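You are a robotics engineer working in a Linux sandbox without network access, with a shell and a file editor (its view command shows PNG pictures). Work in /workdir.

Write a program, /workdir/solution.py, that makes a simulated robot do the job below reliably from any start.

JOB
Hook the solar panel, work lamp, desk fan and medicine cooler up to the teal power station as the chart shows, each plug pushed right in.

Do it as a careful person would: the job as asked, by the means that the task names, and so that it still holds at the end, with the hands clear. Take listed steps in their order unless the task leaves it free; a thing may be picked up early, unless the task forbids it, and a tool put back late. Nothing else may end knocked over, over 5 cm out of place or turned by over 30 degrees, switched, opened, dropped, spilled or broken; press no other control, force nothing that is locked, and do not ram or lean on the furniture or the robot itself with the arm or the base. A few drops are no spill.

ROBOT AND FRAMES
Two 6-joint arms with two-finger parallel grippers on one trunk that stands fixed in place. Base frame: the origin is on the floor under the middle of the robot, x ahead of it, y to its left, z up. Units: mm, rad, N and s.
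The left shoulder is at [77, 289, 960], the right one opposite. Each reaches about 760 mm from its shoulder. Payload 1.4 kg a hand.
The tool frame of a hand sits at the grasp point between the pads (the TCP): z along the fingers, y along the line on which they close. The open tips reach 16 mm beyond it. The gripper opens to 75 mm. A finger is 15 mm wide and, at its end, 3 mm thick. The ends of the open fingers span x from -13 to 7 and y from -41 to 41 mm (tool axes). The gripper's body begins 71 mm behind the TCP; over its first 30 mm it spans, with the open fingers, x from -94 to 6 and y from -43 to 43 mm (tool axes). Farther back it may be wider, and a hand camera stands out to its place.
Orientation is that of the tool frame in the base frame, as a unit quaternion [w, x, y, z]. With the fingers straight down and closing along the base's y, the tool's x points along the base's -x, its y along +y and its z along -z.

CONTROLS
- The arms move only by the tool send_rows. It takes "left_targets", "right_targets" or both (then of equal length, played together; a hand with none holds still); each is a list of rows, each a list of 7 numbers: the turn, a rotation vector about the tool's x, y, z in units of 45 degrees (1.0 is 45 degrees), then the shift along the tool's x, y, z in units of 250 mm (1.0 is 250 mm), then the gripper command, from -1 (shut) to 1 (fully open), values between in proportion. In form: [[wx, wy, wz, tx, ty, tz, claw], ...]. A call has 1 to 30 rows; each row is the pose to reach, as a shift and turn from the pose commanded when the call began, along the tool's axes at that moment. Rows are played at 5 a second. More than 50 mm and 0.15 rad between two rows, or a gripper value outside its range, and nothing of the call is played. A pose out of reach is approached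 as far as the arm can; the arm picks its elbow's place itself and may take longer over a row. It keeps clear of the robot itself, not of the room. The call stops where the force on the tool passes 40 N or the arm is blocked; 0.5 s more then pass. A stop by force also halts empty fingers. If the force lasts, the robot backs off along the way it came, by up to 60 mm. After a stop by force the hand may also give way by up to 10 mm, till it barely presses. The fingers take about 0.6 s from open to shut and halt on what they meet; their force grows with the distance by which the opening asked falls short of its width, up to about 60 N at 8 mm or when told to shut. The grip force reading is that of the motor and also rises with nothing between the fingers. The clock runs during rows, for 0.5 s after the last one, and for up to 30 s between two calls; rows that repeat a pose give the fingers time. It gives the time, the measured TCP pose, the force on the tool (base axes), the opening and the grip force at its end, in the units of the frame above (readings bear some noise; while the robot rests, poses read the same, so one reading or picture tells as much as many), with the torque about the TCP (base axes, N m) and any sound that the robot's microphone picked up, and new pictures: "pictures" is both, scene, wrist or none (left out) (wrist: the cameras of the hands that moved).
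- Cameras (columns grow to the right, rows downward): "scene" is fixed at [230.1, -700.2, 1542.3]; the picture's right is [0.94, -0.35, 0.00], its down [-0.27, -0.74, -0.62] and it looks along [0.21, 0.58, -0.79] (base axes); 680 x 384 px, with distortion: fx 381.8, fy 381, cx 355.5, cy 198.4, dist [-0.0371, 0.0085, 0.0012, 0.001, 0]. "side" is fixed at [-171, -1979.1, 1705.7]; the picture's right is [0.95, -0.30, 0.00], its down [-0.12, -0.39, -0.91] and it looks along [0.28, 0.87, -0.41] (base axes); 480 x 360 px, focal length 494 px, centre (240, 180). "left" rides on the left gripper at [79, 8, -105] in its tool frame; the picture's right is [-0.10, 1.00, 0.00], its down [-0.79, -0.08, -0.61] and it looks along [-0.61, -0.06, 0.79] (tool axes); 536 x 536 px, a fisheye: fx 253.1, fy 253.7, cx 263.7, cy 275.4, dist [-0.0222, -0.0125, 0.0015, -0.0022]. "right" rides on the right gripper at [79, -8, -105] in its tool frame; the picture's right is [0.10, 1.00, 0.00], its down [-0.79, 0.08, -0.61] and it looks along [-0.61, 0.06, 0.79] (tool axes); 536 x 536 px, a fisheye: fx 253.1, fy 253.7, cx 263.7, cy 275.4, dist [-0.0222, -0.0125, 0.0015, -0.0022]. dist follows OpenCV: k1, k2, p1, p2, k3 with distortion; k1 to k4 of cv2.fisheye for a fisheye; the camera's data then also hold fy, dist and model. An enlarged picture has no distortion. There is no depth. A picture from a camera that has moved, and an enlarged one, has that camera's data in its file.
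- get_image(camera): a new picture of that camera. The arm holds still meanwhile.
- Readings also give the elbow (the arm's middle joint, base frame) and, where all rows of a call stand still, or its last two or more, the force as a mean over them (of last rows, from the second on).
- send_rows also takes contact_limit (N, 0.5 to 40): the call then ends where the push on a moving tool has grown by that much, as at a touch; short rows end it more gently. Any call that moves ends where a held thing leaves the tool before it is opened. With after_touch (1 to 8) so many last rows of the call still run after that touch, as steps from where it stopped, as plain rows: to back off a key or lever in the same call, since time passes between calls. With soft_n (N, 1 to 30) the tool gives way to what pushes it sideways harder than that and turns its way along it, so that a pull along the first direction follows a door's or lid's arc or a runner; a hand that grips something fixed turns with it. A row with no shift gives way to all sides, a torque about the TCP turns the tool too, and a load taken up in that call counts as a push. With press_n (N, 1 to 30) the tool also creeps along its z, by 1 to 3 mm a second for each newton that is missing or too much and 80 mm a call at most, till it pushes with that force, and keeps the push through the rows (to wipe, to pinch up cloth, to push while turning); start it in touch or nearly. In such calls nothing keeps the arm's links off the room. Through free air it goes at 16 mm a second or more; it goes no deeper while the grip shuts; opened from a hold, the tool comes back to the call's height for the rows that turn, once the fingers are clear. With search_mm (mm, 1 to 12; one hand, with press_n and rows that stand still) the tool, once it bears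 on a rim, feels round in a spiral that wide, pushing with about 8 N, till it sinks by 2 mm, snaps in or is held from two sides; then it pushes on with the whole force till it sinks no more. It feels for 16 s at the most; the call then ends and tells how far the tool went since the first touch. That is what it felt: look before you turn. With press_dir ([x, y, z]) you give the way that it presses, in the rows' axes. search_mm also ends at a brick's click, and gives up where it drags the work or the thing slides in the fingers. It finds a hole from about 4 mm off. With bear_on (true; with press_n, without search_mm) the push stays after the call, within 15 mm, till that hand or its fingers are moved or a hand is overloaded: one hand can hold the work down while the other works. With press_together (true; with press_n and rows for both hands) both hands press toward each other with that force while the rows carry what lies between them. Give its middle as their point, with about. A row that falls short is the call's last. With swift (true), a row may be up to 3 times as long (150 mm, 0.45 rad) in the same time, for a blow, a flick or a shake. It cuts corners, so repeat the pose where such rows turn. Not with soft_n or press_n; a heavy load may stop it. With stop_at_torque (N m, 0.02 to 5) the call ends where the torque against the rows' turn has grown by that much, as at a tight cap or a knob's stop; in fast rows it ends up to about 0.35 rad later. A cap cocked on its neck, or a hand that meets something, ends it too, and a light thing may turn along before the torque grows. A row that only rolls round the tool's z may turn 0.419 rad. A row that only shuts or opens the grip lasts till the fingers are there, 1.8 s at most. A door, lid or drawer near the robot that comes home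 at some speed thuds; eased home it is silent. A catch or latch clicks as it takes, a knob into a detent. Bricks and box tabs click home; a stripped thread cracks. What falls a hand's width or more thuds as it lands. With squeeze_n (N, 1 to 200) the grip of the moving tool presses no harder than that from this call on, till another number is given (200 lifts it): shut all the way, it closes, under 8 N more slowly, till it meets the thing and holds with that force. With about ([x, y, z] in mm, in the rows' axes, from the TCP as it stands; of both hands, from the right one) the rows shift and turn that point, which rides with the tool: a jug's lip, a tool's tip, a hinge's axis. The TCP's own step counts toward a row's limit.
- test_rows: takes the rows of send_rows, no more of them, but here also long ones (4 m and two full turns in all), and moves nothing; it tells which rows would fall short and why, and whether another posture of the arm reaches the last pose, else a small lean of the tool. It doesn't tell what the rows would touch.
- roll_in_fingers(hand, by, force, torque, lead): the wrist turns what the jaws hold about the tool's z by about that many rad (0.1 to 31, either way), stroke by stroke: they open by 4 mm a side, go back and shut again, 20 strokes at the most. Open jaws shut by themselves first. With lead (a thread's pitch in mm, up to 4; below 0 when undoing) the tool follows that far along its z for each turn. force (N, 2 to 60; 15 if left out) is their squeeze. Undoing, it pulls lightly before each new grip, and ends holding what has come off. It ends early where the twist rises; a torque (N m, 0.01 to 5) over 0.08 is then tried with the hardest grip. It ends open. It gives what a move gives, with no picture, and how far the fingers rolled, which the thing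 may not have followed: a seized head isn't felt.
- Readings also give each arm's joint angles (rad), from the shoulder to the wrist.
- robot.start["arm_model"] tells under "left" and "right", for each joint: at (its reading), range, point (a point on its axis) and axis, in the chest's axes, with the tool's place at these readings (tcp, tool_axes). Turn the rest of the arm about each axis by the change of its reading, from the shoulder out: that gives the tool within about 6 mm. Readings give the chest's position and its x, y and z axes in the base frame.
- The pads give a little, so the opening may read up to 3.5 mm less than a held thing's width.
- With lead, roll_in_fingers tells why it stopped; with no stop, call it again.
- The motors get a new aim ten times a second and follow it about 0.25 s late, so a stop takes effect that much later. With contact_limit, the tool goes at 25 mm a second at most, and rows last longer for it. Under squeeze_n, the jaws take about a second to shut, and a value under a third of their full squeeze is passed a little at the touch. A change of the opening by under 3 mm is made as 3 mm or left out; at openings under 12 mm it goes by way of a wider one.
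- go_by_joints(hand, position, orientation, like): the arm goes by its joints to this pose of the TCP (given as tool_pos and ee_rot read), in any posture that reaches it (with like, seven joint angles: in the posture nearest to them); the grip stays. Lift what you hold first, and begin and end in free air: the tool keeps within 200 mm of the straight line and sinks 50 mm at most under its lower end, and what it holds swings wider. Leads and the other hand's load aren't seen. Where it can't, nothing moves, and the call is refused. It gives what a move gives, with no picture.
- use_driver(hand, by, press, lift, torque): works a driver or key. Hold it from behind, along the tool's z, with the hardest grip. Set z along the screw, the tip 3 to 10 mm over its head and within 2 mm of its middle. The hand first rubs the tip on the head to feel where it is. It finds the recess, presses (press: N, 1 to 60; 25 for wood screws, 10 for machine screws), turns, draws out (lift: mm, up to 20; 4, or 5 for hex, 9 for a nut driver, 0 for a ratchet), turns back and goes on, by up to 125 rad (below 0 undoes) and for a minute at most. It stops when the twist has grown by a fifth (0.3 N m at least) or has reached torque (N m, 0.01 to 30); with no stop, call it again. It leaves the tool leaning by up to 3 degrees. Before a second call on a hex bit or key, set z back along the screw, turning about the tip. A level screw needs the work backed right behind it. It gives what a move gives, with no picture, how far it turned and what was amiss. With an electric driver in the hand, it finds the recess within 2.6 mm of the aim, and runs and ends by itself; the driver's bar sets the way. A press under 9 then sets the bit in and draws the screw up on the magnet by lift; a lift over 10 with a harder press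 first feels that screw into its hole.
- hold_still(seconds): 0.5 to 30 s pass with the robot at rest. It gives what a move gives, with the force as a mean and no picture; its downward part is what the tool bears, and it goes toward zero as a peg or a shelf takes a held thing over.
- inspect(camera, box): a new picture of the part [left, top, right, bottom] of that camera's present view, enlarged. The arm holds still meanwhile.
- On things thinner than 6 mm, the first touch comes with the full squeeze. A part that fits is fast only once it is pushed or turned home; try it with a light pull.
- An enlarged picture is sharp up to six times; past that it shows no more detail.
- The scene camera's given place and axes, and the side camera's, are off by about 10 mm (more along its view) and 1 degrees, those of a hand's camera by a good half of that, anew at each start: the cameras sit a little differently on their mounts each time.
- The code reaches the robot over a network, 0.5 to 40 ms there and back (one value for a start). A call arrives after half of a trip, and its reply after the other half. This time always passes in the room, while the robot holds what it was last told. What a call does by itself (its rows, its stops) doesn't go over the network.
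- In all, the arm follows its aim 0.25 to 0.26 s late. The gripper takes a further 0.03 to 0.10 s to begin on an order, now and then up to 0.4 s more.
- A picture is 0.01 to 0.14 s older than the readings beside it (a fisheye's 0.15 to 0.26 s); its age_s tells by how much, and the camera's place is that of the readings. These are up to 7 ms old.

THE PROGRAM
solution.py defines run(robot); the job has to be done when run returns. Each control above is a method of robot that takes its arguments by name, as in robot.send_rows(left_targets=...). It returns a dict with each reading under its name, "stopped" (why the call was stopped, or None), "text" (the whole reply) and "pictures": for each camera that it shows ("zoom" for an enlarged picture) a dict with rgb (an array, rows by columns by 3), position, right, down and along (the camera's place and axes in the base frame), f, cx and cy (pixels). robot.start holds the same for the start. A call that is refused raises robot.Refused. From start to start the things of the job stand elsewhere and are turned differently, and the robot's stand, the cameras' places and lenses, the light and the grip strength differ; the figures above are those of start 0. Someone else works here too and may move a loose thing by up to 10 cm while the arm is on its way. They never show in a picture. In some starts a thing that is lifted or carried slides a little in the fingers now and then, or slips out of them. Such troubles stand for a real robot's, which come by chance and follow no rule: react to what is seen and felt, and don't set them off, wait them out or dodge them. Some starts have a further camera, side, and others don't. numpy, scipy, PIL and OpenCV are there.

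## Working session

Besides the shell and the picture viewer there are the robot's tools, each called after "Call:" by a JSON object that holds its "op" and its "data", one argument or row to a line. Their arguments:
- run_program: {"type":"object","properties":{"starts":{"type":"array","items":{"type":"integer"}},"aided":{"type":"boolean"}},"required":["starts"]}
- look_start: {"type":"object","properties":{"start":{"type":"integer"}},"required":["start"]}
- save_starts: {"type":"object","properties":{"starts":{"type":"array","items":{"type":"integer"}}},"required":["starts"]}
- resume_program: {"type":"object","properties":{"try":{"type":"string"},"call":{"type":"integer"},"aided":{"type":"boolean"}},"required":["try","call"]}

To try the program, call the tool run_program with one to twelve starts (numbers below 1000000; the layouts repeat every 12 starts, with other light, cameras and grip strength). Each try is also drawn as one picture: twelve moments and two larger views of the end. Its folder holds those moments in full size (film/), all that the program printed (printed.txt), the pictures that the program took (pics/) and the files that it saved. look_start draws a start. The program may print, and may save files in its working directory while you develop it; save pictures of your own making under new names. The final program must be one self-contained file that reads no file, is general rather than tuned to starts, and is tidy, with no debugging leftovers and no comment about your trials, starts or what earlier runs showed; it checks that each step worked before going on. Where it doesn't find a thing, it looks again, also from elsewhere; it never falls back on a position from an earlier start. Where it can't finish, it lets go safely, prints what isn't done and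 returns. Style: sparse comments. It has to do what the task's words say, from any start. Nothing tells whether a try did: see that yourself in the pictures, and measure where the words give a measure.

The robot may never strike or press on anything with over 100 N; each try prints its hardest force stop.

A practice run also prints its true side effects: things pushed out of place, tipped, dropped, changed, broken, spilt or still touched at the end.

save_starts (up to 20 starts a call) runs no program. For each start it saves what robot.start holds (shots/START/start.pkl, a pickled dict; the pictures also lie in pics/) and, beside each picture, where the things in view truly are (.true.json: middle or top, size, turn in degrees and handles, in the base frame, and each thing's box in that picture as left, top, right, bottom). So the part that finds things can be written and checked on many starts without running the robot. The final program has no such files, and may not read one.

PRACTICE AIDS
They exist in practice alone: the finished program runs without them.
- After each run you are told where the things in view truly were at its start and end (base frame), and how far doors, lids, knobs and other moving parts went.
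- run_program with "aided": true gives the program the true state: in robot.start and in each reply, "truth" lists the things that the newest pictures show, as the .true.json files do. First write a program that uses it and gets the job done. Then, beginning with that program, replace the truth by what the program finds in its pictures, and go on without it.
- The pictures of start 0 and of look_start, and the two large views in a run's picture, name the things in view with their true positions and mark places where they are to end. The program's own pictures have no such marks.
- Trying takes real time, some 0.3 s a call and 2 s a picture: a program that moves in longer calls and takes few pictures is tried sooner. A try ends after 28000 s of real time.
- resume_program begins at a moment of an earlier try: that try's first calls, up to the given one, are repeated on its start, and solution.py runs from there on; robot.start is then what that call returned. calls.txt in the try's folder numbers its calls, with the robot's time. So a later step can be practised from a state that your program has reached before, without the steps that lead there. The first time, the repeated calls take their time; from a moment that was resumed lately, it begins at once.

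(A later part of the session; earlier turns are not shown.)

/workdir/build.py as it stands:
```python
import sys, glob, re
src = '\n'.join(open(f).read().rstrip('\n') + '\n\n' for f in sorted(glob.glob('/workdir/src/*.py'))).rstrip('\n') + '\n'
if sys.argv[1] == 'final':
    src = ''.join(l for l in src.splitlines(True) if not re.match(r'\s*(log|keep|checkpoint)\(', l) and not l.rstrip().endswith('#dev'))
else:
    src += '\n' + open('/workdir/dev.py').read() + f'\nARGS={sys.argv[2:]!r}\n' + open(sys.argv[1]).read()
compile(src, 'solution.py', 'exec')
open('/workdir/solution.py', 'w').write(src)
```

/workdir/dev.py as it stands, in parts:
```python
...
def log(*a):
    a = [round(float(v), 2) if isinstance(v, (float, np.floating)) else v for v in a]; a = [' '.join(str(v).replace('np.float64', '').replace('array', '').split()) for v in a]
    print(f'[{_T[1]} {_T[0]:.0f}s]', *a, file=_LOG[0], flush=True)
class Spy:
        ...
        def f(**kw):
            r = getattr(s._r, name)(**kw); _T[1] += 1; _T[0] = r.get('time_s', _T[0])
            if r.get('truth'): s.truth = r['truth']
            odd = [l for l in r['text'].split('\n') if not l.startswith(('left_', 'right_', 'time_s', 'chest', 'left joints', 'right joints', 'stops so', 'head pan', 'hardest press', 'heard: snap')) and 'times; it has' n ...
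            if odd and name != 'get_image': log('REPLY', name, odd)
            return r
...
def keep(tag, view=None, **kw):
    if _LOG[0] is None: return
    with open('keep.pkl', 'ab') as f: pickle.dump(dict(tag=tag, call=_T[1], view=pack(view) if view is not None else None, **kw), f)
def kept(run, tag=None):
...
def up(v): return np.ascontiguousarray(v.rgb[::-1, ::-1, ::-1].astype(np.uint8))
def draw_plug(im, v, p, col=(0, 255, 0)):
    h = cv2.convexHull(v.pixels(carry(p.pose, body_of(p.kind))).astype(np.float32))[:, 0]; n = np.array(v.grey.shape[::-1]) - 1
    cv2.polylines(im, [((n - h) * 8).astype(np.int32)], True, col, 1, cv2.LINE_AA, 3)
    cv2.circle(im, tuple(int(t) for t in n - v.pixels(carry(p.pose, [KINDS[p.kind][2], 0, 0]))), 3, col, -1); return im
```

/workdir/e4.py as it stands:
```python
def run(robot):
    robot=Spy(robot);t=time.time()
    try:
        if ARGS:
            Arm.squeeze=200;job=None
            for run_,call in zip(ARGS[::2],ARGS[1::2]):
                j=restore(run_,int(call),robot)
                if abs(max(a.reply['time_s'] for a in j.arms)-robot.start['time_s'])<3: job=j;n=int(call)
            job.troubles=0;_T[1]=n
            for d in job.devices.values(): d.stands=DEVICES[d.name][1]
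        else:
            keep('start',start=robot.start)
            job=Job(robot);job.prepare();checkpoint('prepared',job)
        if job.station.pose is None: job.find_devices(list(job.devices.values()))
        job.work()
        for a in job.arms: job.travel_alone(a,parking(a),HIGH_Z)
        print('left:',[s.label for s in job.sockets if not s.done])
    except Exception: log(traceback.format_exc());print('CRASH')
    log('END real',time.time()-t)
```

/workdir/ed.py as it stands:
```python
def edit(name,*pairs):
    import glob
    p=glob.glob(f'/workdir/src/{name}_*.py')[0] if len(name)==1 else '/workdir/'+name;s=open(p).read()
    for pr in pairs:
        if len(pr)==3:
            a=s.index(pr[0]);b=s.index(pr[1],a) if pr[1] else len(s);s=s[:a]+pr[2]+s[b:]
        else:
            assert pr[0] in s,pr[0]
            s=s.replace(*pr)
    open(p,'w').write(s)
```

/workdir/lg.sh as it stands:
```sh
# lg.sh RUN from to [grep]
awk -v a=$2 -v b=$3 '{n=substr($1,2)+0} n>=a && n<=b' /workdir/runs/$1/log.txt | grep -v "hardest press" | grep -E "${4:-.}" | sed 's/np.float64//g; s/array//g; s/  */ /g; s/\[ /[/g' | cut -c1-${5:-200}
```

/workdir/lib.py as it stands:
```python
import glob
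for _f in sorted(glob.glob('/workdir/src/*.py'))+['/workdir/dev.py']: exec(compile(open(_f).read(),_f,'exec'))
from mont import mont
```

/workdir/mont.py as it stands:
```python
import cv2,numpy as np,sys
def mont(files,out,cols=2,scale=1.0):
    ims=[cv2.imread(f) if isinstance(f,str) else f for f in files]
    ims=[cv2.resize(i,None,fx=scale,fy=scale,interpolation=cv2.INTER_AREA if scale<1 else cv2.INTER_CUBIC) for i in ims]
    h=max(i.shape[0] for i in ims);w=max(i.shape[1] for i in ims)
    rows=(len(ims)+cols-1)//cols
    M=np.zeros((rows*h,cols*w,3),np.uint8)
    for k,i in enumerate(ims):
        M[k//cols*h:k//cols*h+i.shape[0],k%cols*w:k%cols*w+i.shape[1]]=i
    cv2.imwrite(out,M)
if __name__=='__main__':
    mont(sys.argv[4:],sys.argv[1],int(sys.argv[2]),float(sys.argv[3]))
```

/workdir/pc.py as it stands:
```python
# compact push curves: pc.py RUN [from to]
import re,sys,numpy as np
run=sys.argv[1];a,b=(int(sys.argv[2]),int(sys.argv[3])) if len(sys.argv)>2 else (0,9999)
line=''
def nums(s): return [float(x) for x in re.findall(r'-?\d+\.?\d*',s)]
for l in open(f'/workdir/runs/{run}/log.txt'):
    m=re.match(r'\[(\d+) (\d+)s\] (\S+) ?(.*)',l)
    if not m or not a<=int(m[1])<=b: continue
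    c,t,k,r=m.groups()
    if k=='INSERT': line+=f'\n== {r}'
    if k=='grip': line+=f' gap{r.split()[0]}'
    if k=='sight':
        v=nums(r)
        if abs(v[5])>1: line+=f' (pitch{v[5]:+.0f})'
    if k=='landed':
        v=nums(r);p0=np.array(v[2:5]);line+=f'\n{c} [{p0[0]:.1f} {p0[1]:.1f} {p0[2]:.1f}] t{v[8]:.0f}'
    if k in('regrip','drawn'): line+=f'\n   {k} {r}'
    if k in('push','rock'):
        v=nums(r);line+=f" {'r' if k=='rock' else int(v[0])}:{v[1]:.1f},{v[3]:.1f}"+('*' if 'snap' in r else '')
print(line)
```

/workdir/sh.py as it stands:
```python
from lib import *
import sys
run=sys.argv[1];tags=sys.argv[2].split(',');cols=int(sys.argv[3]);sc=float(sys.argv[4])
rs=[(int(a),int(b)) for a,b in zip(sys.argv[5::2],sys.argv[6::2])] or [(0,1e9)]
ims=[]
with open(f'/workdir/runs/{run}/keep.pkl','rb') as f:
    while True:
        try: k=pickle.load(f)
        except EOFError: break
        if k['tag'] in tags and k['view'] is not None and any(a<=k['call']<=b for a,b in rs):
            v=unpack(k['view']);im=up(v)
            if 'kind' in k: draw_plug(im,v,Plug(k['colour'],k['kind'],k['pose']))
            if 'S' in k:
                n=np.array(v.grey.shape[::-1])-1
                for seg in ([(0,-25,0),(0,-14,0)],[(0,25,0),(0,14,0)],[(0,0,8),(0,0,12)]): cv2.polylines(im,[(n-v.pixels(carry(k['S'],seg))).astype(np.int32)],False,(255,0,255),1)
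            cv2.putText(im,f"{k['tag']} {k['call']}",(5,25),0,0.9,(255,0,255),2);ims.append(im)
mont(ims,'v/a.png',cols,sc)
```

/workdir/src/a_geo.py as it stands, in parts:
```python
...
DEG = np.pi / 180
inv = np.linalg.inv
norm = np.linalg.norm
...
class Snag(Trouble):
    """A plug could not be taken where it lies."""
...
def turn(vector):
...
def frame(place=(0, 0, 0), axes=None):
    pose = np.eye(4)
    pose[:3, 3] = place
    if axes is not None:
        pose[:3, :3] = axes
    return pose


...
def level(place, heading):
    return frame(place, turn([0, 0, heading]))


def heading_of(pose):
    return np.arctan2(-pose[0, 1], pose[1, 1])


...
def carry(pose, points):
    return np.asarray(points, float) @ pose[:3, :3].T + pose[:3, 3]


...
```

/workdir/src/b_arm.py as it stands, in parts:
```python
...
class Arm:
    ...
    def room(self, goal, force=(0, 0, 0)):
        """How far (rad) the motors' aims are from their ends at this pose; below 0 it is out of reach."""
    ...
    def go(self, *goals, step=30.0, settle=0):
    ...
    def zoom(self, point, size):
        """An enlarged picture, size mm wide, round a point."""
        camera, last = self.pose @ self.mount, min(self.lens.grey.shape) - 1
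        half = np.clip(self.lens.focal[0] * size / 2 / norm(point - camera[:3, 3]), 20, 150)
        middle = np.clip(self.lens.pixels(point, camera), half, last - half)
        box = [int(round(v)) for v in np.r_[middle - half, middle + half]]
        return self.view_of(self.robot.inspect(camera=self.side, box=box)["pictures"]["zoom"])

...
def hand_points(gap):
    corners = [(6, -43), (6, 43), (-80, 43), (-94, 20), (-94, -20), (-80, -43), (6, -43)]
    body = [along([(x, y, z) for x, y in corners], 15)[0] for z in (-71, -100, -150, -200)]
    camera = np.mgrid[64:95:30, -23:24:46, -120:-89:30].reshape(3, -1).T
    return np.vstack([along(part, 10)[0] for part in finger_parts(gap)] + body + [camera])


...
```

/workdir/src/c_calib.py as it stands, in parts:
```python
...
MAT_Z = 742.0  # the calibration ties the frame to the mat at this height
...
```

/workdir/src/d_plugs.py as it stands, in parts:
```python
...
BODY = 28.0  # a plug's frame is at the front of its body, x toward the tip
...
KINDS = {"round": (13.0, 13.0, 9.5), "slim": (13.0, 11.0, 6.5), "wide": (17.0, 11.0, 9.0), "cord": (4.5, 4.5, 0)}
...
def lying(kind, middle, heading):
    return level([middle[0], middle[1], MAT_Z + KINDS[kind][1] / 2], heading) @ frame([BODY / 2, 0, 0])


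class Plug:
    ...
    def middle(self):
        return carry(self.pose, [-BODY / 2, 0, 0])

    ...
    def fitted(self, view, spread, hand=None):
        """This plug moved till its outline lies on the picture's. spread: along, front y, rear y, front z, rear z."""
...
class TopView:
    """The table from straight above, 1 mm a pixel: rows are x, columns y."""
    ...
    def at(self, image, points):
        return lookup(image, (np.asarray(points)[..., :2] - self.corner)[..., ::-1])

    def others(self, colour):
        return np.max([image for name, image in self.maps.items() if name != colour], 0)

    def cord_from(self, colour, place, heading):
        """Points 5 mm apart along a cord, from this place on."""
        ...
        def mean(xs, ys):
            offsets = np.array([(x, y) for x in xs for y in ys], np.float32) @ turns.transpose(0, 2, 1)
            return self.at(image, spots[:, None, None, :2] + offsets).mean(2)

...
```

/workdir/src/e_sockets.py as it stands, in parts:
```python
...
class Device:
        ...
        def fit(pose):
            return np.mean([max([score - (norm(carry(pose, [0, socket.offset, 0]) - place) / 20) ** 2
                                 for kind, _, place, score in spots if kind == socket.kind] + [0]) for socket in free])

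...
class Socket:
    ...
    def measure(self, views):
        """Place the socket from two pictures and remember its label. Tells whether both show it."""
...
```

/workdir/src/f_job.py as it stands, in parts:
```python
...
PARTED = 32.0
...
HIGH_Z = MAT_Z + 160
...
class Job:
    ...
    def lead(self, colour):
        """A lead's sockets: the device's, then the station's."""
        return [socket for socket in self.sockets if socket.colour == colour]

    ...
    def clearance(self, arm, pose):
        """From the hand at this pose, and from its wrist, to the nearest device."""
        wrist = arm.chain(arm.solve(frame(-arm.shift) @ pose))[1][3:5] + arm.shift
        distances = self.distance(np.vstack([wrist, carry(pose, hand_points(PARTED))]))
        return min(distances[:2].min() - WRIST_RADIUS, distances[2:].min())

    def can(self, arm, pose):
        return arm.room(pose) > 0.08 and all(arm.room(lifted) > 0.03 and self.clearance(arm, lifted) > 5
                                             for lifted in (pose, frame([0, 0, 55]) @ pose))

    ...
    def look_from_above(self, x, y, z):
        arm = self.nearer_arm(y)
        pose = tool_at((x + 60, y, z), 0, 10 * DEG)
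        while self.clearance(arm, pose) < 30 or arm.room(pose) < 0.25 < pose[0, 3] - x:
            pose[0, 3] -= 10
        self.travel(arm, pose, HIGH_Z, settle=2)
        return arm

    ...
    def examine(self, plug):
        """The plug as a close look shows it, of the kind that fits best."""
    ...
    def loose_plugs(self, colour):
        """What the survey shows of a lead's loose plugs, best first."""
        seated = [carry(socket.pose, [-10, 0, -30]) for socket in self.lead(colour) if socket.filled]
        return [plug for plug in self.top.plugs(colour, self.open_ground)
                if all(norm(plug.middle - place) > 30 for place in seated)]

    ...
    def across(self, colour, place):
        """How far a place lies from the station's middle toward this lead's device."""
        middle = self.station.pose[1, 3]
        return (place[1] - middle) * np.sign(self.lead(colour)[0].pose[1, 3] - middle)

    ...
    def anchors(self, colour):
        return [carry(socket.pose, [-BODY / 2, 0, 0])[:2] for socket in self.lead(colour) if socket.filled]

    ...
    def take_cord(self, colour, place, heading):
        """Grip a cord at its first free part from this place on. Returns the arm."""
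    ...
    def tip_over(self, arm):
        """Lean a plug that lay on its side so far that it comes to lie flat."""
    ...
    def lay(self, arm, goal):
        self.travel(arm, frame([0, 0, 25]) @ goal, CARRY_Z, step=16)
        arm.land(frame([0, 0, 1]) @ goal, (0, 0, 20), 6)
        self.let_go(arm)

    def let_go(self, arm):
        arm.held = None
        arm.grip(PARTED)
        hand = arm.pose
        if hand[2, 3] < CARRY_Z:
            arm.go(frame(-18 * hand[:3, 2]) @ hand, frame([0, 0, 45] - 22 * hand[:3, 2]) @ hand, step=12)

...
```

```bash
cd /workdir && bash lg.sh 024_start4 573 950 "examine|cord|TUG|TROU|plan|REPLY|HELD" 150; python3 sh.py 024_start4 plug 6 0.4
```

```text
[584 1141s] examine white [378. -80.] 0.84 -> [379.02 -80.1 747.39] -69 0.84 [('wide', (0.69))] crowded covered
[584 1141s] TROUBLE the white cord lies out of reach
[598 1166s] examine white [380. -82.] 0.84 -> [379.07 -79.96 747.44] -69 0.84 [('wide', (0.69))] crowded covered
[598 1166s] plan right to [384. -126.6] -75 merit 38.69 tail None tool z [0.01 -0.02 -1. ] 20
[602 1177s] TROUBLE something is in the way beside the white lead
[616 1204s] examine white [376. -82.] 0.84 -> [377.53 -80.58 747.37] -70 0.85 [('wide', (0.7))] crowded covered
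[616 1204s] TROUBLE the white cord lies out of reach
[630 1229s] examine white [380. -84.] 0.85 -> [377.68 -80.5 747.34] -70 0.85 [('wide', (0.7))] crowded covered
[630 1229s] plan left to [384. -140.7] -90 merit 38.79 tail None tool z [0.23 -0.61 -0.76] 20
[654 1280s] examine white [402. -124.] 0.86 -> [401.99 -120.74 747.45] -86 0.85 [('wide', (0.66))] crowded covered
[658 1292s] cord [401.25 -79.86] right 2.8
[658 1292s] TUG [399.46 -82.5 ] ((35.0), (9.72792650691661), (49.04454552624613))
[675 1324s] examine white [410. -80.] 0.95 -> [408.99 -75.6 747.46] -83 0.97 [('wide', (0.77))] 
[716 1405s] examine blue [326. -96.] 1.0 -> [324.96 -95.34 747.46] -92 1.0 [('wide', (0.5)), ('slim', (0.84))] 
[719 1411s] examine blue [334. 284.] 1.0 -> [335.51 286.3 747.49] 91 0.99 [('wide', (0.87)), ('slim', (0.61))] covered
[719 1411s] plan right to [396. -380.4] -75 merit 66.56 tail [351.71 15.13] tool z [-0. -0. -1.] 17
[740 1458s] examine blue [394. -378.] 1.0 -> [393.56 -378.71 747.47] -72 1.0 [('wide', (0.54)), ('slim', (0.88))] covered
[743 1464s] examine blue [338. 24.] 1.0 -> [337.79 24.48 747.47] 104 1.0 [('wide', (0.89)), ('slim', (0.6))] covered
[749 1482s] cord [384.53 -338.99] right 3.2
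[749 1482s] TUG [383.48 -339.54] ((35.0), (35.70164761138029), (35.005604663151075))
[764 1512s] examine blue [338. 22.] 1.0 -> [337.75 24.61 747.52] 104 1.0 [('wide', (0.89)), ('slim', (0.61))] covered
[767 1518s] examine blue [420. -348.] 1.0 -> [420.9 -348.31 747.42] -65 0.94 [('wide', (0.53)), ('slim', (0.85))] covered
[771 1531s] cord [407.38 -309.99] right 3.2
[771 1531s] TUG [405.62 -311.16] ((35.0), (-39.58986931512301), (30.5391919934284))
[786 1561s] examine blue [338. 22.] 1.0 -> [337.65 24.46 747.38] 104 1.0 [('wide', (0.89)), ('slim', (0.61))] covered
[789 1567s] examine blue [378. -324.] 1.0 -> [377.42 -324.24 747.51] -77 0.99 [('wide', (0.52)), ('slim', (0.85))] covered
[793 1579s] cord [371.76 -283.91] right 3.2
[793 1579s] TUG [368.49 -285.77] ((35.0), (36.53103836444772), (34.13917450693923))
[808 1609s] examine blue [338. 24.] 1.0 -> [337.87 24.38 747.35] 104 1.0 [('wide', (0.89)), ('slim', (0.6))] covered
[811 1615s] examine blue [404. -296.] 1.0 -> [404.76 -296.23 747.49] -78 1.0 [('wide', (0.53)), ('slim', (0.86))] covered
[817 1632s] cord [423.59 -190.54] right 3.2
[817 1632s] TUG [421.74 -191.4 ] ((13.41598892211914), (-68.40965266376563), (30.742794642370185))
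[832 1662s] examine blue [338. 22.] 1.0 -> [337.62 24.25 747.44] 104 1.0 [('wide', (0.88)), ('slim', (0.6))] covered
[835 1668s] examine blue [392. -282.] 1.0 -> [393.11 -282.62 747.53] -39 1.0 [('wide', (0.53)), ('slim', (0.9))] 
[899 1790s] examine blue [338. 22.] 1.0 -> [337.56 24.25 747.39] 104 1.0 [('wide', (0.89))] covered
[904 1806s] cord [335.31 -23.62] left 3.2
[904 1806s] TUG [336.44 -21.87] ((26.209373474121094), (35.904943664932254), (-65.84705779621471))
[919 1838s] examine blue [356. 4.] 1.0 -> [357.2 5.5 747.53] 64 1.0 [('wide', (0.87))] covered
[925 1856s] cord [322.75 -36.58] left 3.2
[925 1856s] TUG [323.09 -35.39] ((20.341089248657227), (6.7493835139672855), (-74.69568810969872))
[940 1887s] examine blue [362. -66.] 0.99 -> [363.41 -64.12 747.59] 65 1.0 [('wide', (0.86))] 
```

View /workdir/v/a.png

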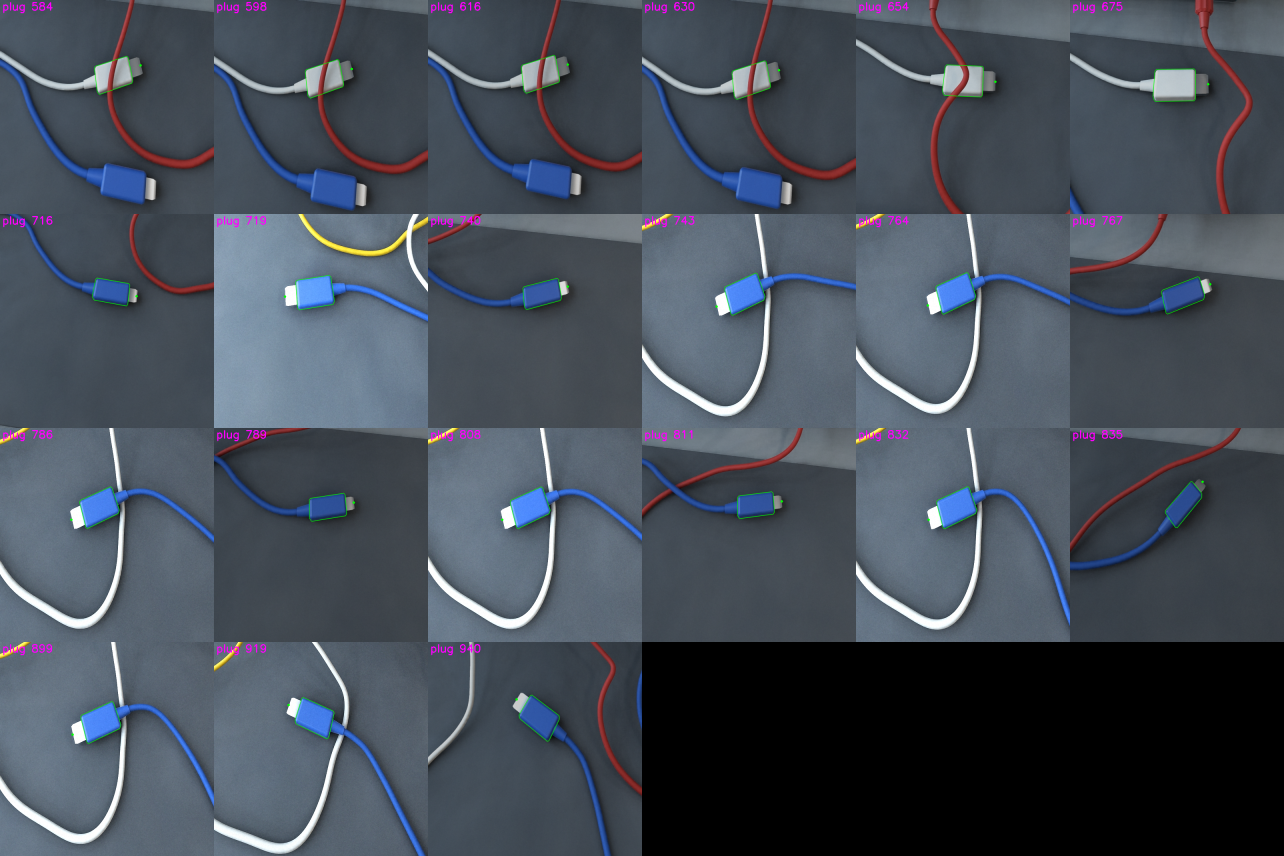

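```bash
cd /workdir; bash lg.sh 025_start0 587 795 "examine|cord|TUG|TIP|TROU|plan|REPLY|HELD|grip" 150 | grep -v "blue \[42. -[0-9]\.\]" | grep -v "\[42.\. -[0-9]\.\]"; cat > t13.py <<'E'
from lib import *
ims=[]
for k in kept('025_start0','plug'):
    if k['pose'][1,3]<-100:
        im=up(k['view']);draw_plug(im,k['view'],Plug(k['colour'],k['kind'],k['pose']));cv2.putText(im,str(k['call']),(5,25),0,0.9,(255,0,255),2);ims.append(im)
mont(ims,'v/a.png',5,0.45)
E
python3 t13.py
```

```text
[601 1192s] examine blue [420. -254.] 0.83 -> [424.58 -252.75 747.48] 137 0.69 [('wide', (0.4)), ('slim', (0.59))] 
[603 1194s] examine blue [448. -274.] 0.82 -> [448.25 -274.35 747.33] -27 0.86 [('wide', (0.59)), ('slim', (0.71))] 
[613 1213s] grip 10.0 [0.86 -0.15 3.08]
[629 1243s] examine blue [418. -248.] 0.85 -> [441.29 -265.54 747.49] 146 0.71 [('wide', (0.64)), ('slim', (0.54))] crowded 
[629 1243s] TROUBLE the blue lead's slim plug was not found
[645 1272s] examine blue [440. -268.] 0.82 -> [439.59 -267.53 747.34] -29 0.84 [('wide', (0.57)), ('slim', (0.6))] crowded 
[645 1272s] plan right to [408. -432.9] -75 merit 76.6 tail [421.17 -35.12] tool z [0.3 -0.17 -0.94] 7
[650 1283s] grip 10.2 [0.37 -1.28 0.25]
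[650 1283s] TIP OVER [[-0.69 0.3 0.66 443.44] [0.69 0.54 0.48 -283.67] [-0.21 0.79 -0.58 769.35] [0. 0. 0. 1. ]]
[670 1323s] examine blue [424. -248.] 0.82 -> [422.81 -247.1 747.55] 139 0.81 [('wide', (0.38)), ('slim', (0.68))] 
[670 1323s] plan right to [372. -432.9] -90 merit 66.58 tail [418.3 -37.6] tool z [0.13 0.16 -0.98] 9
[674 1332s] grip 1.5 [0.19 0.37 0.69]
[674 1332s] TROUBLE the fingers did not close on the blue plug alone
[690 1362s] examine blue [424. -250.] 0.84 -> [423.79 -248.13 747.5 ] 137 0.77 [('wide', (0.37)), ('slim', (0.67))] 
[690 1362s] plan right to [372. -432.9] -90 merit 66.07 tail [418.22 -37.59] tool z [0.14 0.16 -0.98] 10
[694 1372s] grip 1.8 [-0.01 -0.62 -0.02]
[694 1372s] TROUBLE the fingers did not close on the blue plug alone
[712 1404s] examine blue [448. -280.] 0.85 -> [445.43 -278.58 747.53] -32 0.92 [('wide', (0.51)), ('slim', (0.87))] crowded 
[716 1414s] cord [412.67 -254.45] right 3.4
[716 1414s] TUG [412.17 -254.55] ((35.0), (-45.62438033006525), (-20.45521741506443))
[735 1450s] examine blue [388. -302.] 0.83 -> [386.54 -303.54 747.48] -47 0.83 [('wide', (0.56)), ('slim', (0.58))] 
[737 1452s] examine blue [370. -272.] 0.82 -> [374.97 -282.4 747.52] 115 0.71 [('wide', (0.44)), ('slim', (0.52))] 
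[739 1455s] examine blue [368. -130.] 0.43 -> [373.53 -146.04 747.51] 101 0.32 [('wide', (0.14)), ('slim', (0.33))] crowded 
[739 1455s] TROUBLE a blue plug was not found
[753 1482s] examine blue [388. -300.] 0.84 -> [389.29 -301.23 747.56] -47 0.82 [('wide', (0.59)), ('slim', (0.57))] 
[755 1484s] examine blue [370. -278.] 0.81 -> [375.2 -282.63 747.56] 115 0.7 [('wide', (0.45)), ('slim', (0.53))] 
[757 1487s] examine blue [368. -134.] 0.44 -> [373.74 -128.84 747.48] 75 0.32 [('wide', (0.31)), ('slim', (0.36))] crowded 
[757 1487s] TROUBLE a blue plug was not found
[771 1512s] examine blue [422. -10.] 0.95 -> [421.92 -6.17 747.48] 87 0.98 [('wide', (0.87)), ('slim', (0.81))] covered
[773 1516s] examine blue [388. -302.] 0.84 -> [389.24 -300.9 747.49] -47 0.84 [('wide', (0.61)), ('slim', (0.57))] 
[773 1516s] TROUBLE the blue lead's slim plug was not found
[787 1543s] examine blue [386. -300.] 0.84 -> [389.21 -301.04 747.54] -47 0.83 [('wide', (0.6)), ('slim', (0.58))] 
[789 1545s] examine blue [368. -276.] 0.81 -> [375.21 -282.51 747.56] 116 0.71 [('wide', (0.45)), ('slim', (0.53))] 
[791 1547s] examine blue [368. -134.] 0.44 -> [373.48 -129.43 747.52] 75 0.33 [('wide', (0.31)), ('slim', (0.35))] crowded 
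[791 1547s] TROUBLE a blue plug was not found
```

View /workdir/v/a.png

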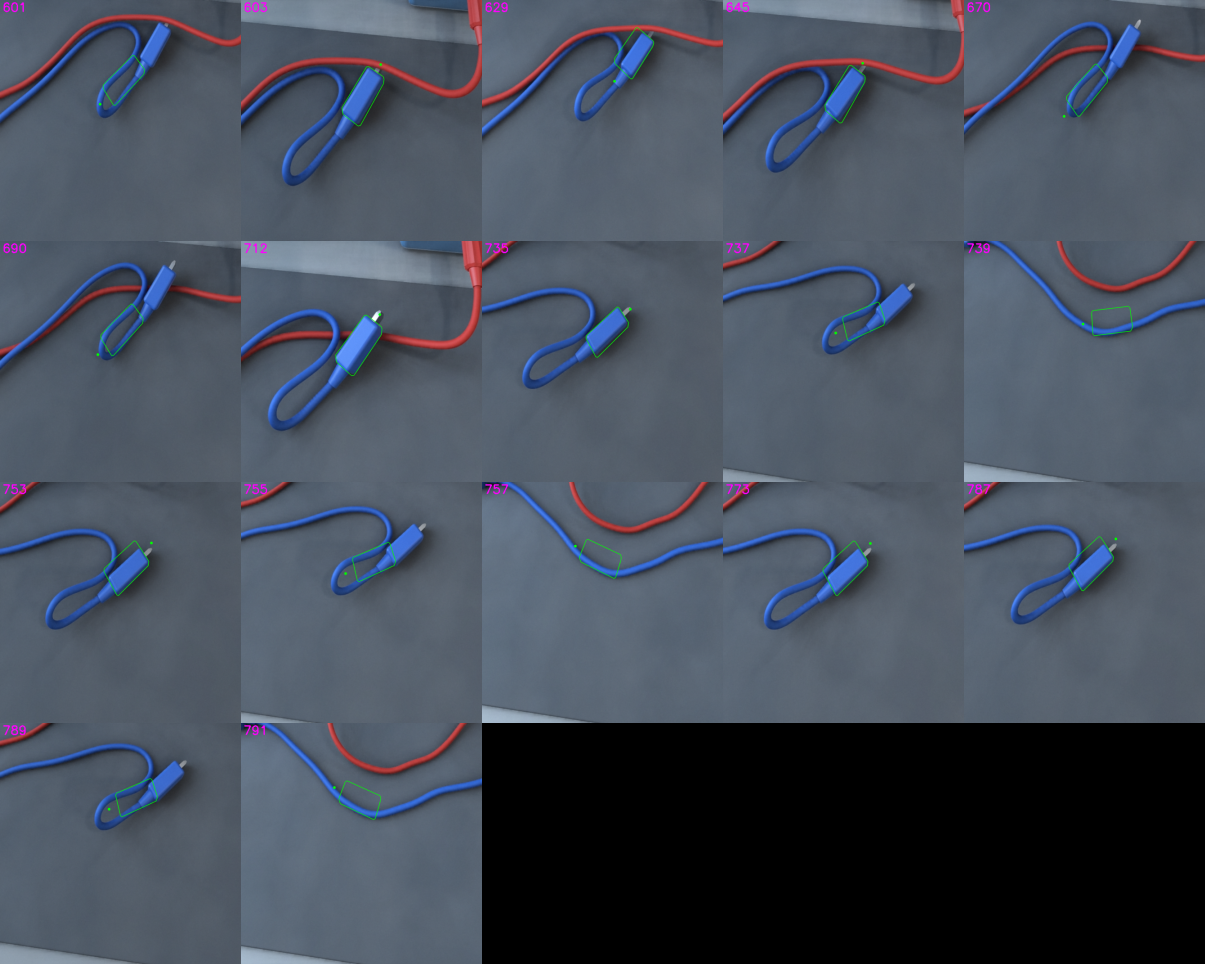

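```bash
cd /workdir && python3 - <<'E'
from ed import edit
edit('a',('from functools import cache\n','from functools import cache\nfrom itertools import permutations\n'))
edit('d',('flanks = np.minimum(mean(length, [-5]), mean(length, [5]))','flanks = np.min([mean(length, [y]) for y in (-5, 0, 5)], 0)'),
('for x in range(-28, 1, 2) for y in range(-4, 5)]) > 5','for x in range(-24, -3, 2) for y in range(-4, 5)]) > 8'),
('best.max() > 0.25','best.max() > 0.45'))
edit('f',
('    def examine(','    def loose_plugs','''    def examine(self, plug):
        """The plug as a close look shows it, for each kind that it may be of."""
        view = self.look_from_above(*plug.middle[:2], HIGH_Z).zoom(plug.middle, 110)
        near = TopView([view], plug.middle[:2] + [[-60], [60]])
        rough = (near.plugs(plug.colour, norm(near.grid - plug.middle, axis=2) < 20) or [plug])[0]
        foreign = (near.others(plug.colour) > 0.6) & (norm(near.grid - carry(rough.pose, [5, 0, 0]), axis=2) > 11)
        fits = {}
        for kind in {socket.kind for socket in self.lead(plug.colour) if not socket.filled}:
            guess = Plug(plug.colour, kind, lying(kind, rough.middle, heading_of(rough.pose)))
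            fits[kind] = guess.fitted(view, [4.5, 2, 2, 0.3, 0.3])
            fits[kind].neighbours = near.grid[foreign]
        best = max(fits.values(), key=lambda fit: fit.score)  #dev
        keep('plug', view, colour=plug.colour, kind=best.kind, pose=best.pose)
        log('examine', plug.colour, plug.middle[:2], plug.score, '->', best.middle, round(heading_of(best.pose) / DEG), rough.score, [(f.kind, round(f.score, 2)) for f in fits.values()], 'crowded' * int(best.crowded), 'covered' * int(best.covered))
        return fits

'''),
('        found, count = [], sum(','    def measure(','''        found, kinds = [], [socket.kind for socket in self.lead(colour) if not socket.filled]
        for rough in self.loose_plugs(colour):
            fits = self.examine(rough)
            plug = max(fits.values(), key=lambda fit: fit.score)
            known = self.anchors(colour) + [other[plug.kind].middle[:2] for other in found]
            if plug.score > 0.55 and all(norm(plug.middle[:2] - place) > 25 for place in known):
                found.append(fits)
            if len(found) == len(kinds):
                break
        choices = [[fits[kind] for fits, kind in zip(found, order)] for order in permutations(kinds)]
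        plugs = max(choices, key=lambda plugs: sum(plug.score for plug in plugs))
        return sorted(plugs, key=lambda plug: -self.across(colour, plug.middle)), len(kinds) - len(plugs)

'''),
('''                    plug = self.examine(rough)
''','''                    plug = max(self.examine(rough).values(), key=lambda fit: fit.score)
'''),
('''    return KINDS[plug.kind][0] + 10 if plug.crowded else PARTED''','''    return 20 if plug.kind == "cord" else KINDS[plug.kind][0] + 10 if plug.crowded else PARTED'''),
('self.top.at(space, spot) > 28','self.top.at(space, spot) > 18'),
('''    def take_cord(self, colour, place, heading):
        """Grip a cord at its first free part from this place on. Returns the arm."""
        cord, space = self.top.cord_from(colour, place, heading), self.top.others(colour) < 0.6
        space = np.float32(ndimage.distance_transform_edt(space))
        for before, spot, after in zip(cord[1:], cord[3:], cord[5:]):
''','''    def take_cord(self, colour, cord):
        """Grip a cord at the first of these points that lies free. Returns the arm."""
        space = np.float32(ndimage.distance_transform_edt(self.top.others(colour) < 0.6))
        for before, spot, after in zip(cord, cord[2:], cord[4:]):
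'''),
('''        arm = self.take_cord(plug.colour, carry(plug.pose, [-BODY - 12, 0, 0]), heading_of(plug.pose) + np.pi)
''','''        cord = self.top.cord_from(plug.colour, carry(plug.pose, [-BODY - 12, 0, 0]), heading_of(plug.pose) + np.pi)
        arm = self.take_cord(plug.colour, cord)
'''),
('    def tip_over(','    def lay(','''    def tip_over(self, arm, pose):
        """Put a plug that lay on its side down near this pose, leaning so far that it comes to lie flat."""
        for swing in (0, 30, -30, 60, -60):
            for roll in (55, -55):
                goal = pose @ level([0, 0, 12], swing * DEG) @ frame(axes=turn([roll * DEG, 0, 0])) @ inv(arm.held)
                goal[2, 3] += max(MAT_Z + 5 - carry(goal, hand_points(PARTED))[:, 2].min(), 0)
                if self.can(arm, goal):
                    log('TIP OVER', swing, roll, goal[:3, 3])
                    return self.lay(arm, goal)
        raise Snag("a plug lies on its side")

'''),
('self.tip_over(arm)','self.tip_over(arm, pose)'),
('        (x0, _), (x1, _) = self.area\n','    def in_the_way','''        places = self.top.grid[self.open_ground & (self.top.maps[colour] > 0.8)]
        cords = (self.top.cord_from(colour, place, 0) for place in places[places[:, 0] < self.area[0, 0] - 15][::5])
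        cord = next((cord for cord in cords if cord[-1][0] > cord[0][0] + 70), None)
        if cord is None:
            return False
        arm = self.take_cord(colour, cord[4:])
        hand = arm.pose
        reach = (self.anchors(colour) or [hand[:2, 3] + [230, 0]])[0] - [20, 0] - hand[:2, 3]
        arc = [[*reach * (1 - np.cos(rise)), norm(reach) * np.sin(rise)] for rise in np.arange(5, 66, 15) * DEG]
        down = [[0.55 * reach[0], reach[1] + arm.sign * y, z] for y, z in ((30, 110), (130, 10))]
        poses = [frame(step) @ hand for step in arc + down]
        log('HAUL', hand[:3, 3], reach, [(round(arm.room(pose), 2), round(self.clearance(arm, pose))) for pose in poses])
        arm.go(*(pose for pose in poses if arm.room(pose) > 0.03 and self.clearance(arm, pose) > 5), step=10)
        self.let_go(arm)
        return True

'''),
('''        if plug.kind != socket.kind:
            raise Snag(f"the {socket.colour} lead's {socket.kind} plug was not found")
''',''),
('if plug.covered and history[-1:] != ["failed"] or history','if plug.covered and history[-1:] != ["failed"] and history.count("tugged") < 3 or history'),
)
edit('d',('self.neighbours = np.zeros((1, 3))','self.neighbours = np.zeros((0, 3))'))
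E
python3 -c "
from lib import *
p=Plug('red','round',frame());print(p.crowded,p.covered)"
sed -i 's/^        job.work()/        job.work() if ARGS[-1:]!=["one"] else job.connect(next(s for s in job.sockets if not s.filled))/' e4.py
python3 build.py e4.py 022_start0 587 022_start4 573 022_start9 145 one
```

```text
False False
```

Call:
{"op": "resume_program", "data": {
  "try": "022_start9",
  "call": 145
}}

```text
start 9: the program ran to its end; ended at 515 s after 117 calls; force stops 0; side effects: none; picture: runs/026_start9/film.png
truly, at the start (base frame, mm): yellow lead middle [347.0, -347.0, 744.0]; yellow round plug middle [345.0, -158.0, 748.0], turned 1.0 degrees; yellow round plug middle [350.0, -537.0, 748.0], turned -179.0 degrees; white lead middle [414.0, -344.0, 744.0]; white slim plug middle [411.0, -156.0, 747.0], turned 1.0 degrees; white wide plug middle [417.0, -533.0, 747.0], turned -179.0 degrees; blue lead middle [466.0, 102.0, 744.0]; blue wide plug middle [468.0, 291.0, 747.0], turned -1.0 degrees; blue slim plug middle [464.0, -86.0, 747.0], turned 179.0 degrees; red lead middle [387.0, 102.0, 744.0]; red round plug middle [380.0, 291.0, 748.0], turned 2.0 degrees; red round plug middle [393.0, -87.0, 748.0], turned -178.0 degrees; desk fan middle [564.0, -309.0, 827.0], turned -89.0 degrees; work lamp middle [607.0, 52.0, 814.0], turned -95.0 degrees; teal power station middle [616.0, -126.0, 819.0], turned -90.0 degrees; medicine cooler middle [600.0, -453.0, 804.0], turned -90.0 degrees
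truly, at the end (base frame, mm): yellow lead middle [435.0, 47.0, 775.0]; yellow round plug middle [537.0, 161.0, 780.0], turned -73.0 degrees; yellow round plug middle [536.0, -51.0, 781.0], turned 90.0 degrees; white lead middle [414.0, -344.0, 744.0]; white slim plug middle [411.0, -156.0, 747.0], turned 1.0 degrees; white wide plug middle [417.0, -533.0, 747.0], turned -179.0 degrees; blue lead middle [466.0, 102.0, 744.0]; blue wide plug middle [468.0, 291.0, 747.0], turned -1.0 degrees; blue slim plug middle [464.0, -86.0, 747.0], turned 179.0 degrees; red lead middle [387.0, 102.0, 744.0]; red round plug middle [380.0, 291.0, 748.0], turned 2.0 degrees; red round plug middle [394.0, -87.0, 748.0], turned -178.0 degrees; desk fan middle [564.0, -309.0, 827.0], turned -89.0 degrees; medicine cooler middle [600.0, -453.0, 804.0], turned -90.0 degrees; gauze box middle [410.0, -685.0, 759.0], turned 3.0 degrees; solar panel middle [625.0, 219.0, 883.0], turned -73.0 degrees
left: ['12 V IN', '12 V OUT', 'LAMP 5 V', 'USB 1', 'FAN 5 V', 'USB 2']
```

Call:
{"op": "resume_program", "data": {
  "try": "022_start0",
  "call": 587
}}

```text
start 0: the program ran to its end; ended at 1574 s after 227 calls; force stops 1, the hardest at 40 N; side effects: none; picture: runs/027_start0/film.png
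truly, at the start (base frame, mm): yellow lead middle [366.0, -251.0, 744.0]; yellow round plug middle [376.0, -63.0, 748.0], turned -3.0 degrees; yellow round plug middle [356.0, -440.0, 748.0], turned 177.0 degrees; white lead middle [448.0, -234.0, 744.0]; white slim plug middle [435.0, -47.0, 747.0], turned 4.0 degrees; white wide plug middle [460.0, -423.0, 747.0], turned -176.0 degrees; blue lead middle [433.0, 201.0, 744.0]; blue wide plug middle [418.0, 389.0, 747.0], turned 5.0 degrees; blue slim plug middle [448.0, 14.0, 747.0], turned -176.0 degrees; red lead middle [332.0, 199.0, 744.0]; red round plug middle [331.0, 388.0, 748.0], turned 0.0 degrees; red round plug middle [332.0, 10.0, 748.0], turned -180.0 degrees; work lamp middle [596.0, 151.0, 814.0], turned -98.0 degrees; teal power station middle [611.0, -28.0, 819.0], turned -91.0 degrees; solar panel middle [631.0, 302.0, 883.0], turned -90.0 degrees; desk fan middle [586.0, -214.0, 827.0], turned -89.0 degrees
truly, at the end (base frame, mm): yellow lead middle [440.0, 187.0, 759.0]; yellow round plug middle [530.0, 272.0, 780.0], turned -90.0 degrees; yellow round plug middle [533.0, 49.0, 779.0], turned -92.0 degrees; white lead middle [438.0, 125.0, 760.0]; white slim plug middle [525.0, 162.0, 779.0], turned -100.0 degrees; white wide plug middle [532.0, 0.0, 780.0], turned -92.0 degrees; blue lead middle [416.0, -281.0, 748.0]; blue wide plug middle [418.0, -99.0, 747.0], turned 13.0 degrees; blue slim plug middle [411.0, -394.0, 748.0], turned -130.0 degrees; red lead middle [441.0, -185.0, 761.0]; red round plug middle [530.0, -101.0, 780.0], turned -91.0 degrees; red round plug middle [500.0, -333.0, 780.0], turned -90.0 degrees; desk fan middle [586.0, -214.0, 827.0], turned -89.0 degrees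; medicine cooler middle [600.0, -353.0, 804.0], turned -90.0 degrees; teal power station middle [611.0, -28.0, 819.0], turned -91.0 degrees; solar panel middle [631.0, 302.0, 883.0], turned -90.0 degrees
CRASH
```

```bash
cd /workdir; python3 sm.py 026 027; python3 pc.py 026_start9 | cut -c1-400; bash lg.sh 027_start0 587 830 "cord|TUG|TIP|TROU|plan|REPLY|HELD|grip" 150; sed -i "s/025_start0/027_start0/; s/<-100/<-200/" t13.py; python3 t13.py
```

```text
026_start9 145:HAUL (164 'heard: thud']) 164:HAUL 181:mv-y 201:SOLARIN/L.^15 END 515s 6min
027_start0 587:FAN5V/R 613:mv-b 613:TIP 635:FAN5V/R <<681 ue plug was not found>> 681:FAN5V/R (708 'stopped in row 1 (right hand): the force on the tool passed its) <<728 ue plug was not found>> <<744 ue plug was not found>> <<764 ue plug was not found>> <<780 ue plug was not found>> <<798 ue plug was not found>> <<814 ue plug was not found>> CRASH  END 1574s 7min
 gap11.7
== SOLAR IN left gap11.5
230 [-0.5 -0.0 0.1] t47 6:0.3,-0.1 9:0.8,-0.4 r:2.2,-0.3 12:2.4,-0.7 r:2.9,-0.8 15:3.1,-1.0 r:3.7,-1.4 17:3.7,-1.4 r:4.3,-2.6 19:4.2,-2.7 r:5.4,-3.1
   regrip [6.94 1.46] [10.44 2.46 2.69] 12.0 droop 5.0 seen 18.11 0.42 6:8.5,2.0 9:8.3,1.6 r:9.8,1.7 12:9.6,1.5 r:9.4,1.3 15:9.4,1.1 r:10.7,0.9*
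[611 1211s] grip 10.0 [0.95 -0.54 2.9 ]
[627 1241s] plan right to [408. -432.9] -75 merit 76.56 tail [420.94 -35.11] tool z [0.29 -0.18 -0.94] 7
[631 1250s] grip 10.0 [0.81 -0.16 0.15]
[631 1250s] TIP OVER 0 55 [395.93 -433.04 772.02]
[661 1313s] grip 10.0 [-0.14 -0.22 3.04]
[681 1348s] TROUBLE a blue plug was not found
[707 1395s] grip 10.0 [-0.91 0.02 1.76]
[708 1396s] REPLY send_rows ['stopped in row 1 (right hand): the force on the tool passed its limit at 40 N (the readings are from after the stop); th
[728 1429s] TROUBLE a blue plug was not found
[744 1456s] TROUBLE a blue plug was not found
[764 1488s] TROUBLE a blue plug was not found
[780 1516s] TROUBLE a blue plug was not found
[798 1547s] TROUBLE a blue plug was not found
[814 1574s] TROUBLE a blue plug was not found
```

View /workdir/v/a.png

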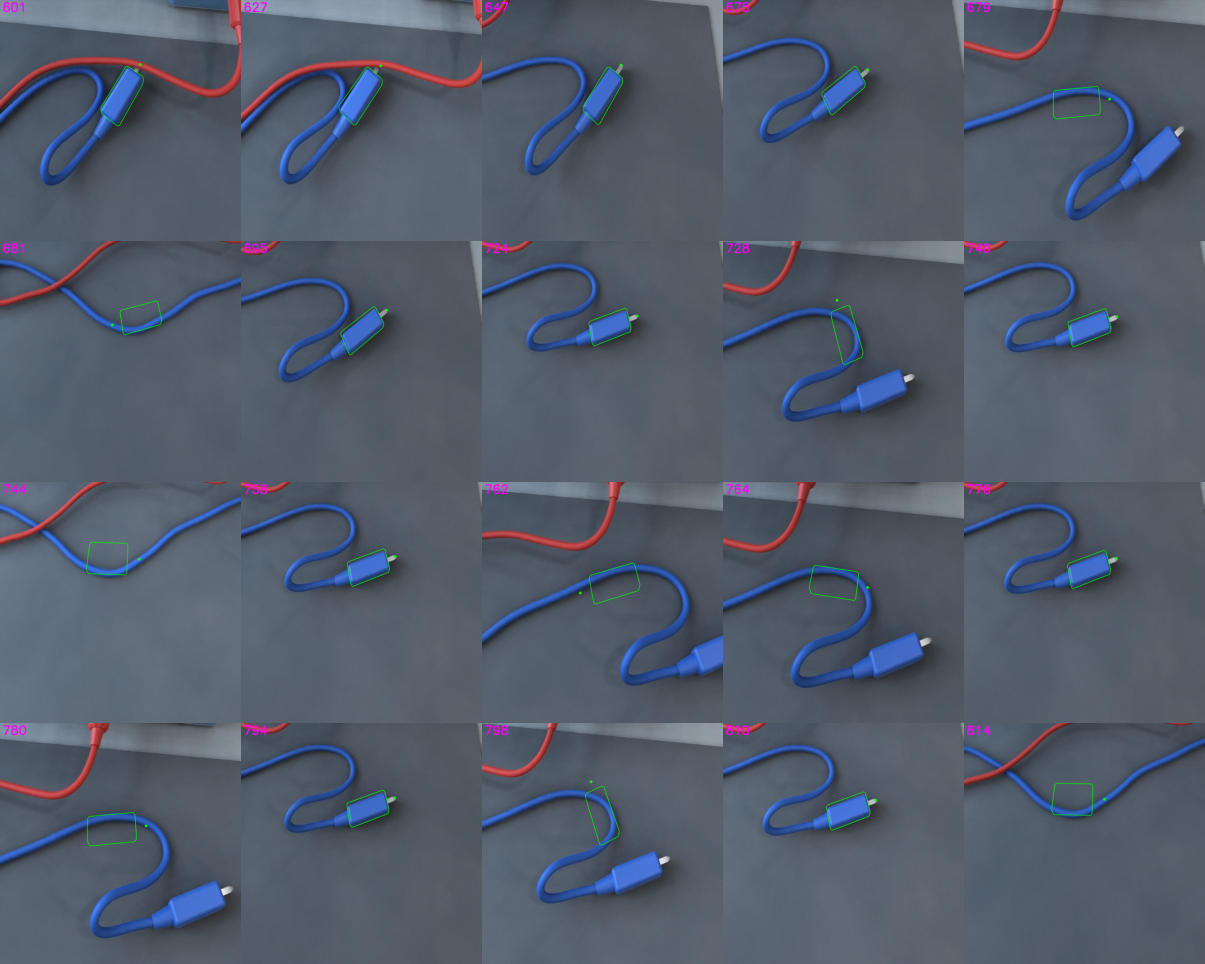

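```bash
cd /workdir && bash lg.sh 027_start0 660 760 "examine" 150; bash lg.sh 026_start9 145 260 "reland|regrip|HAUL|cord" 220; python3 sh.py 026_start9 own 3 0.6; cp v/a.png v/b.png;  sed -i "s/<-200/>-130 and 670<k['call']<770/" t13.py; python3 t13.py; python3 -c "
import cv2,numpy as np
a,b=cv2.imread('v/a.png'),cv2.imread('v/b.png');w=max(a.shape[1],b.shape[1])
cv2.imwrite('v/a.png',np.vstack([np.pad(i,((0,0),(0,w-i.shape[1]),(0,0))) for i in (a,b)]))"
```

```text
[675 1338s] examine blue [412. -410.] 0.93 -> [410.89 -408.78 747.46] -51 0.91 [('slim', (0.55)), ('wide', (0.48))] 
[677 1342s] examine blue [416. -118.] 0.82 -> [412.88 -108.2 747.49] 103 0.76 [('slim', (0.61)), ('wide', (0.78))] crowded covered
[679 1346s] examine blue [436. -366.] 0.46 -> [430.63 -360.76 747.48] -80 0.46 [('slim', (0.33)), ('wide', (0.3))] 
[681 1348s] examine blue [386. -242.] 0.46 -> [393.11 -252.59 747.52] 108 0.46 [('slim', (0.36)), ('wide', (0.31))] 
[695 1372s] examine blue [412. -410.] 0.92 -> [410.74 -408.19 747.47] -51 0.91 [('slim', (0.56)), ('wide', (0.49))] 
[697 1375s] examine blue [414. -108.] 0.8 -> [412.73 -108.16 747.49] 102 0.79 [('slim', (0.61)), ('wide', (0.78))] crowded covered
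[724 1421s] examine blue [408. -404.] 1.0 -> [408.56 -404.76 747.45] -68 1.0 [('slim', (0.53)), ('wide', (0.48))] 
[726 1425s] examine blue [414. -108.] 0.79 -> [412.84 -108.43 747.49] 103 0.79 [('slim', (0.61)), ('wide', (0.78))] crowded covered
[728 1429s] examine blue [434. -382.] 0.47 -> [433.53 -381.36 747.49] 25 0.47 [('slim', (0.33)), ('wide', (0.29))] 
[740 1450s] examine blue [408. -404.] 1.0 -> [408.83 -405.12 747.46] -68 1.0 [('slim', (0.53)), ('wide', (0.49))] 
[742 1454s] examine blue [416. -116.] 0.83 -> [413.05 -108.34 747.47] 103 0.76 [('slim', (0.63)), ('wide', (0.77))] crowded covered
[744 1456s] examine blue [388. -254.] 0.46 -> [392.65 -241.3 747.53] -86 0.46 [('slim', (0.35)), ('wide', (0.37))] 
[758 1479s] examine blue [408. -404.] 1.0 -> [408.58 -404.33 747.46] -68 1.0 [('slim', (0.54)), ('wide', (0.5))] 
[760 1483s] examine blue [414. -108.] 0.8 -> [412.8 -108.2 747.5] 103 0.78 [('slim', (0.63)), ('wide', (0.78))] crowded covered
[161 303s] cord [328.24 128.01] left 3.0
[161 303s] HAUL [327.42 128.64 757.56] [188.97 30.74] [((0.92), 100), ((0.74), 123), ((0.55), 127), ((0.36), 105), ((0.15), 83), ((0.44), 47), ((0.79), -7)]
[178 341s] cord [324.91 131.08] left 3.0
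[178 341s] HAUL [324.43 132.45 756.73] [191.95 26.92] [((0.94), 101), ((0.75), 124), ((0.55), 130), ((0.36), 106), ((0.16), 84), ((0.45), 48), ((0.79), -5)]
[245 484s] reland [2.65 1.78 1.01]
[246 486s] reland [3.36 0.47 2.23]
[248 488s] regrip [6.94 1.46] [10.44 2.46 2.69] 12.0 droop 5.0 seen 18.11 0.42
```

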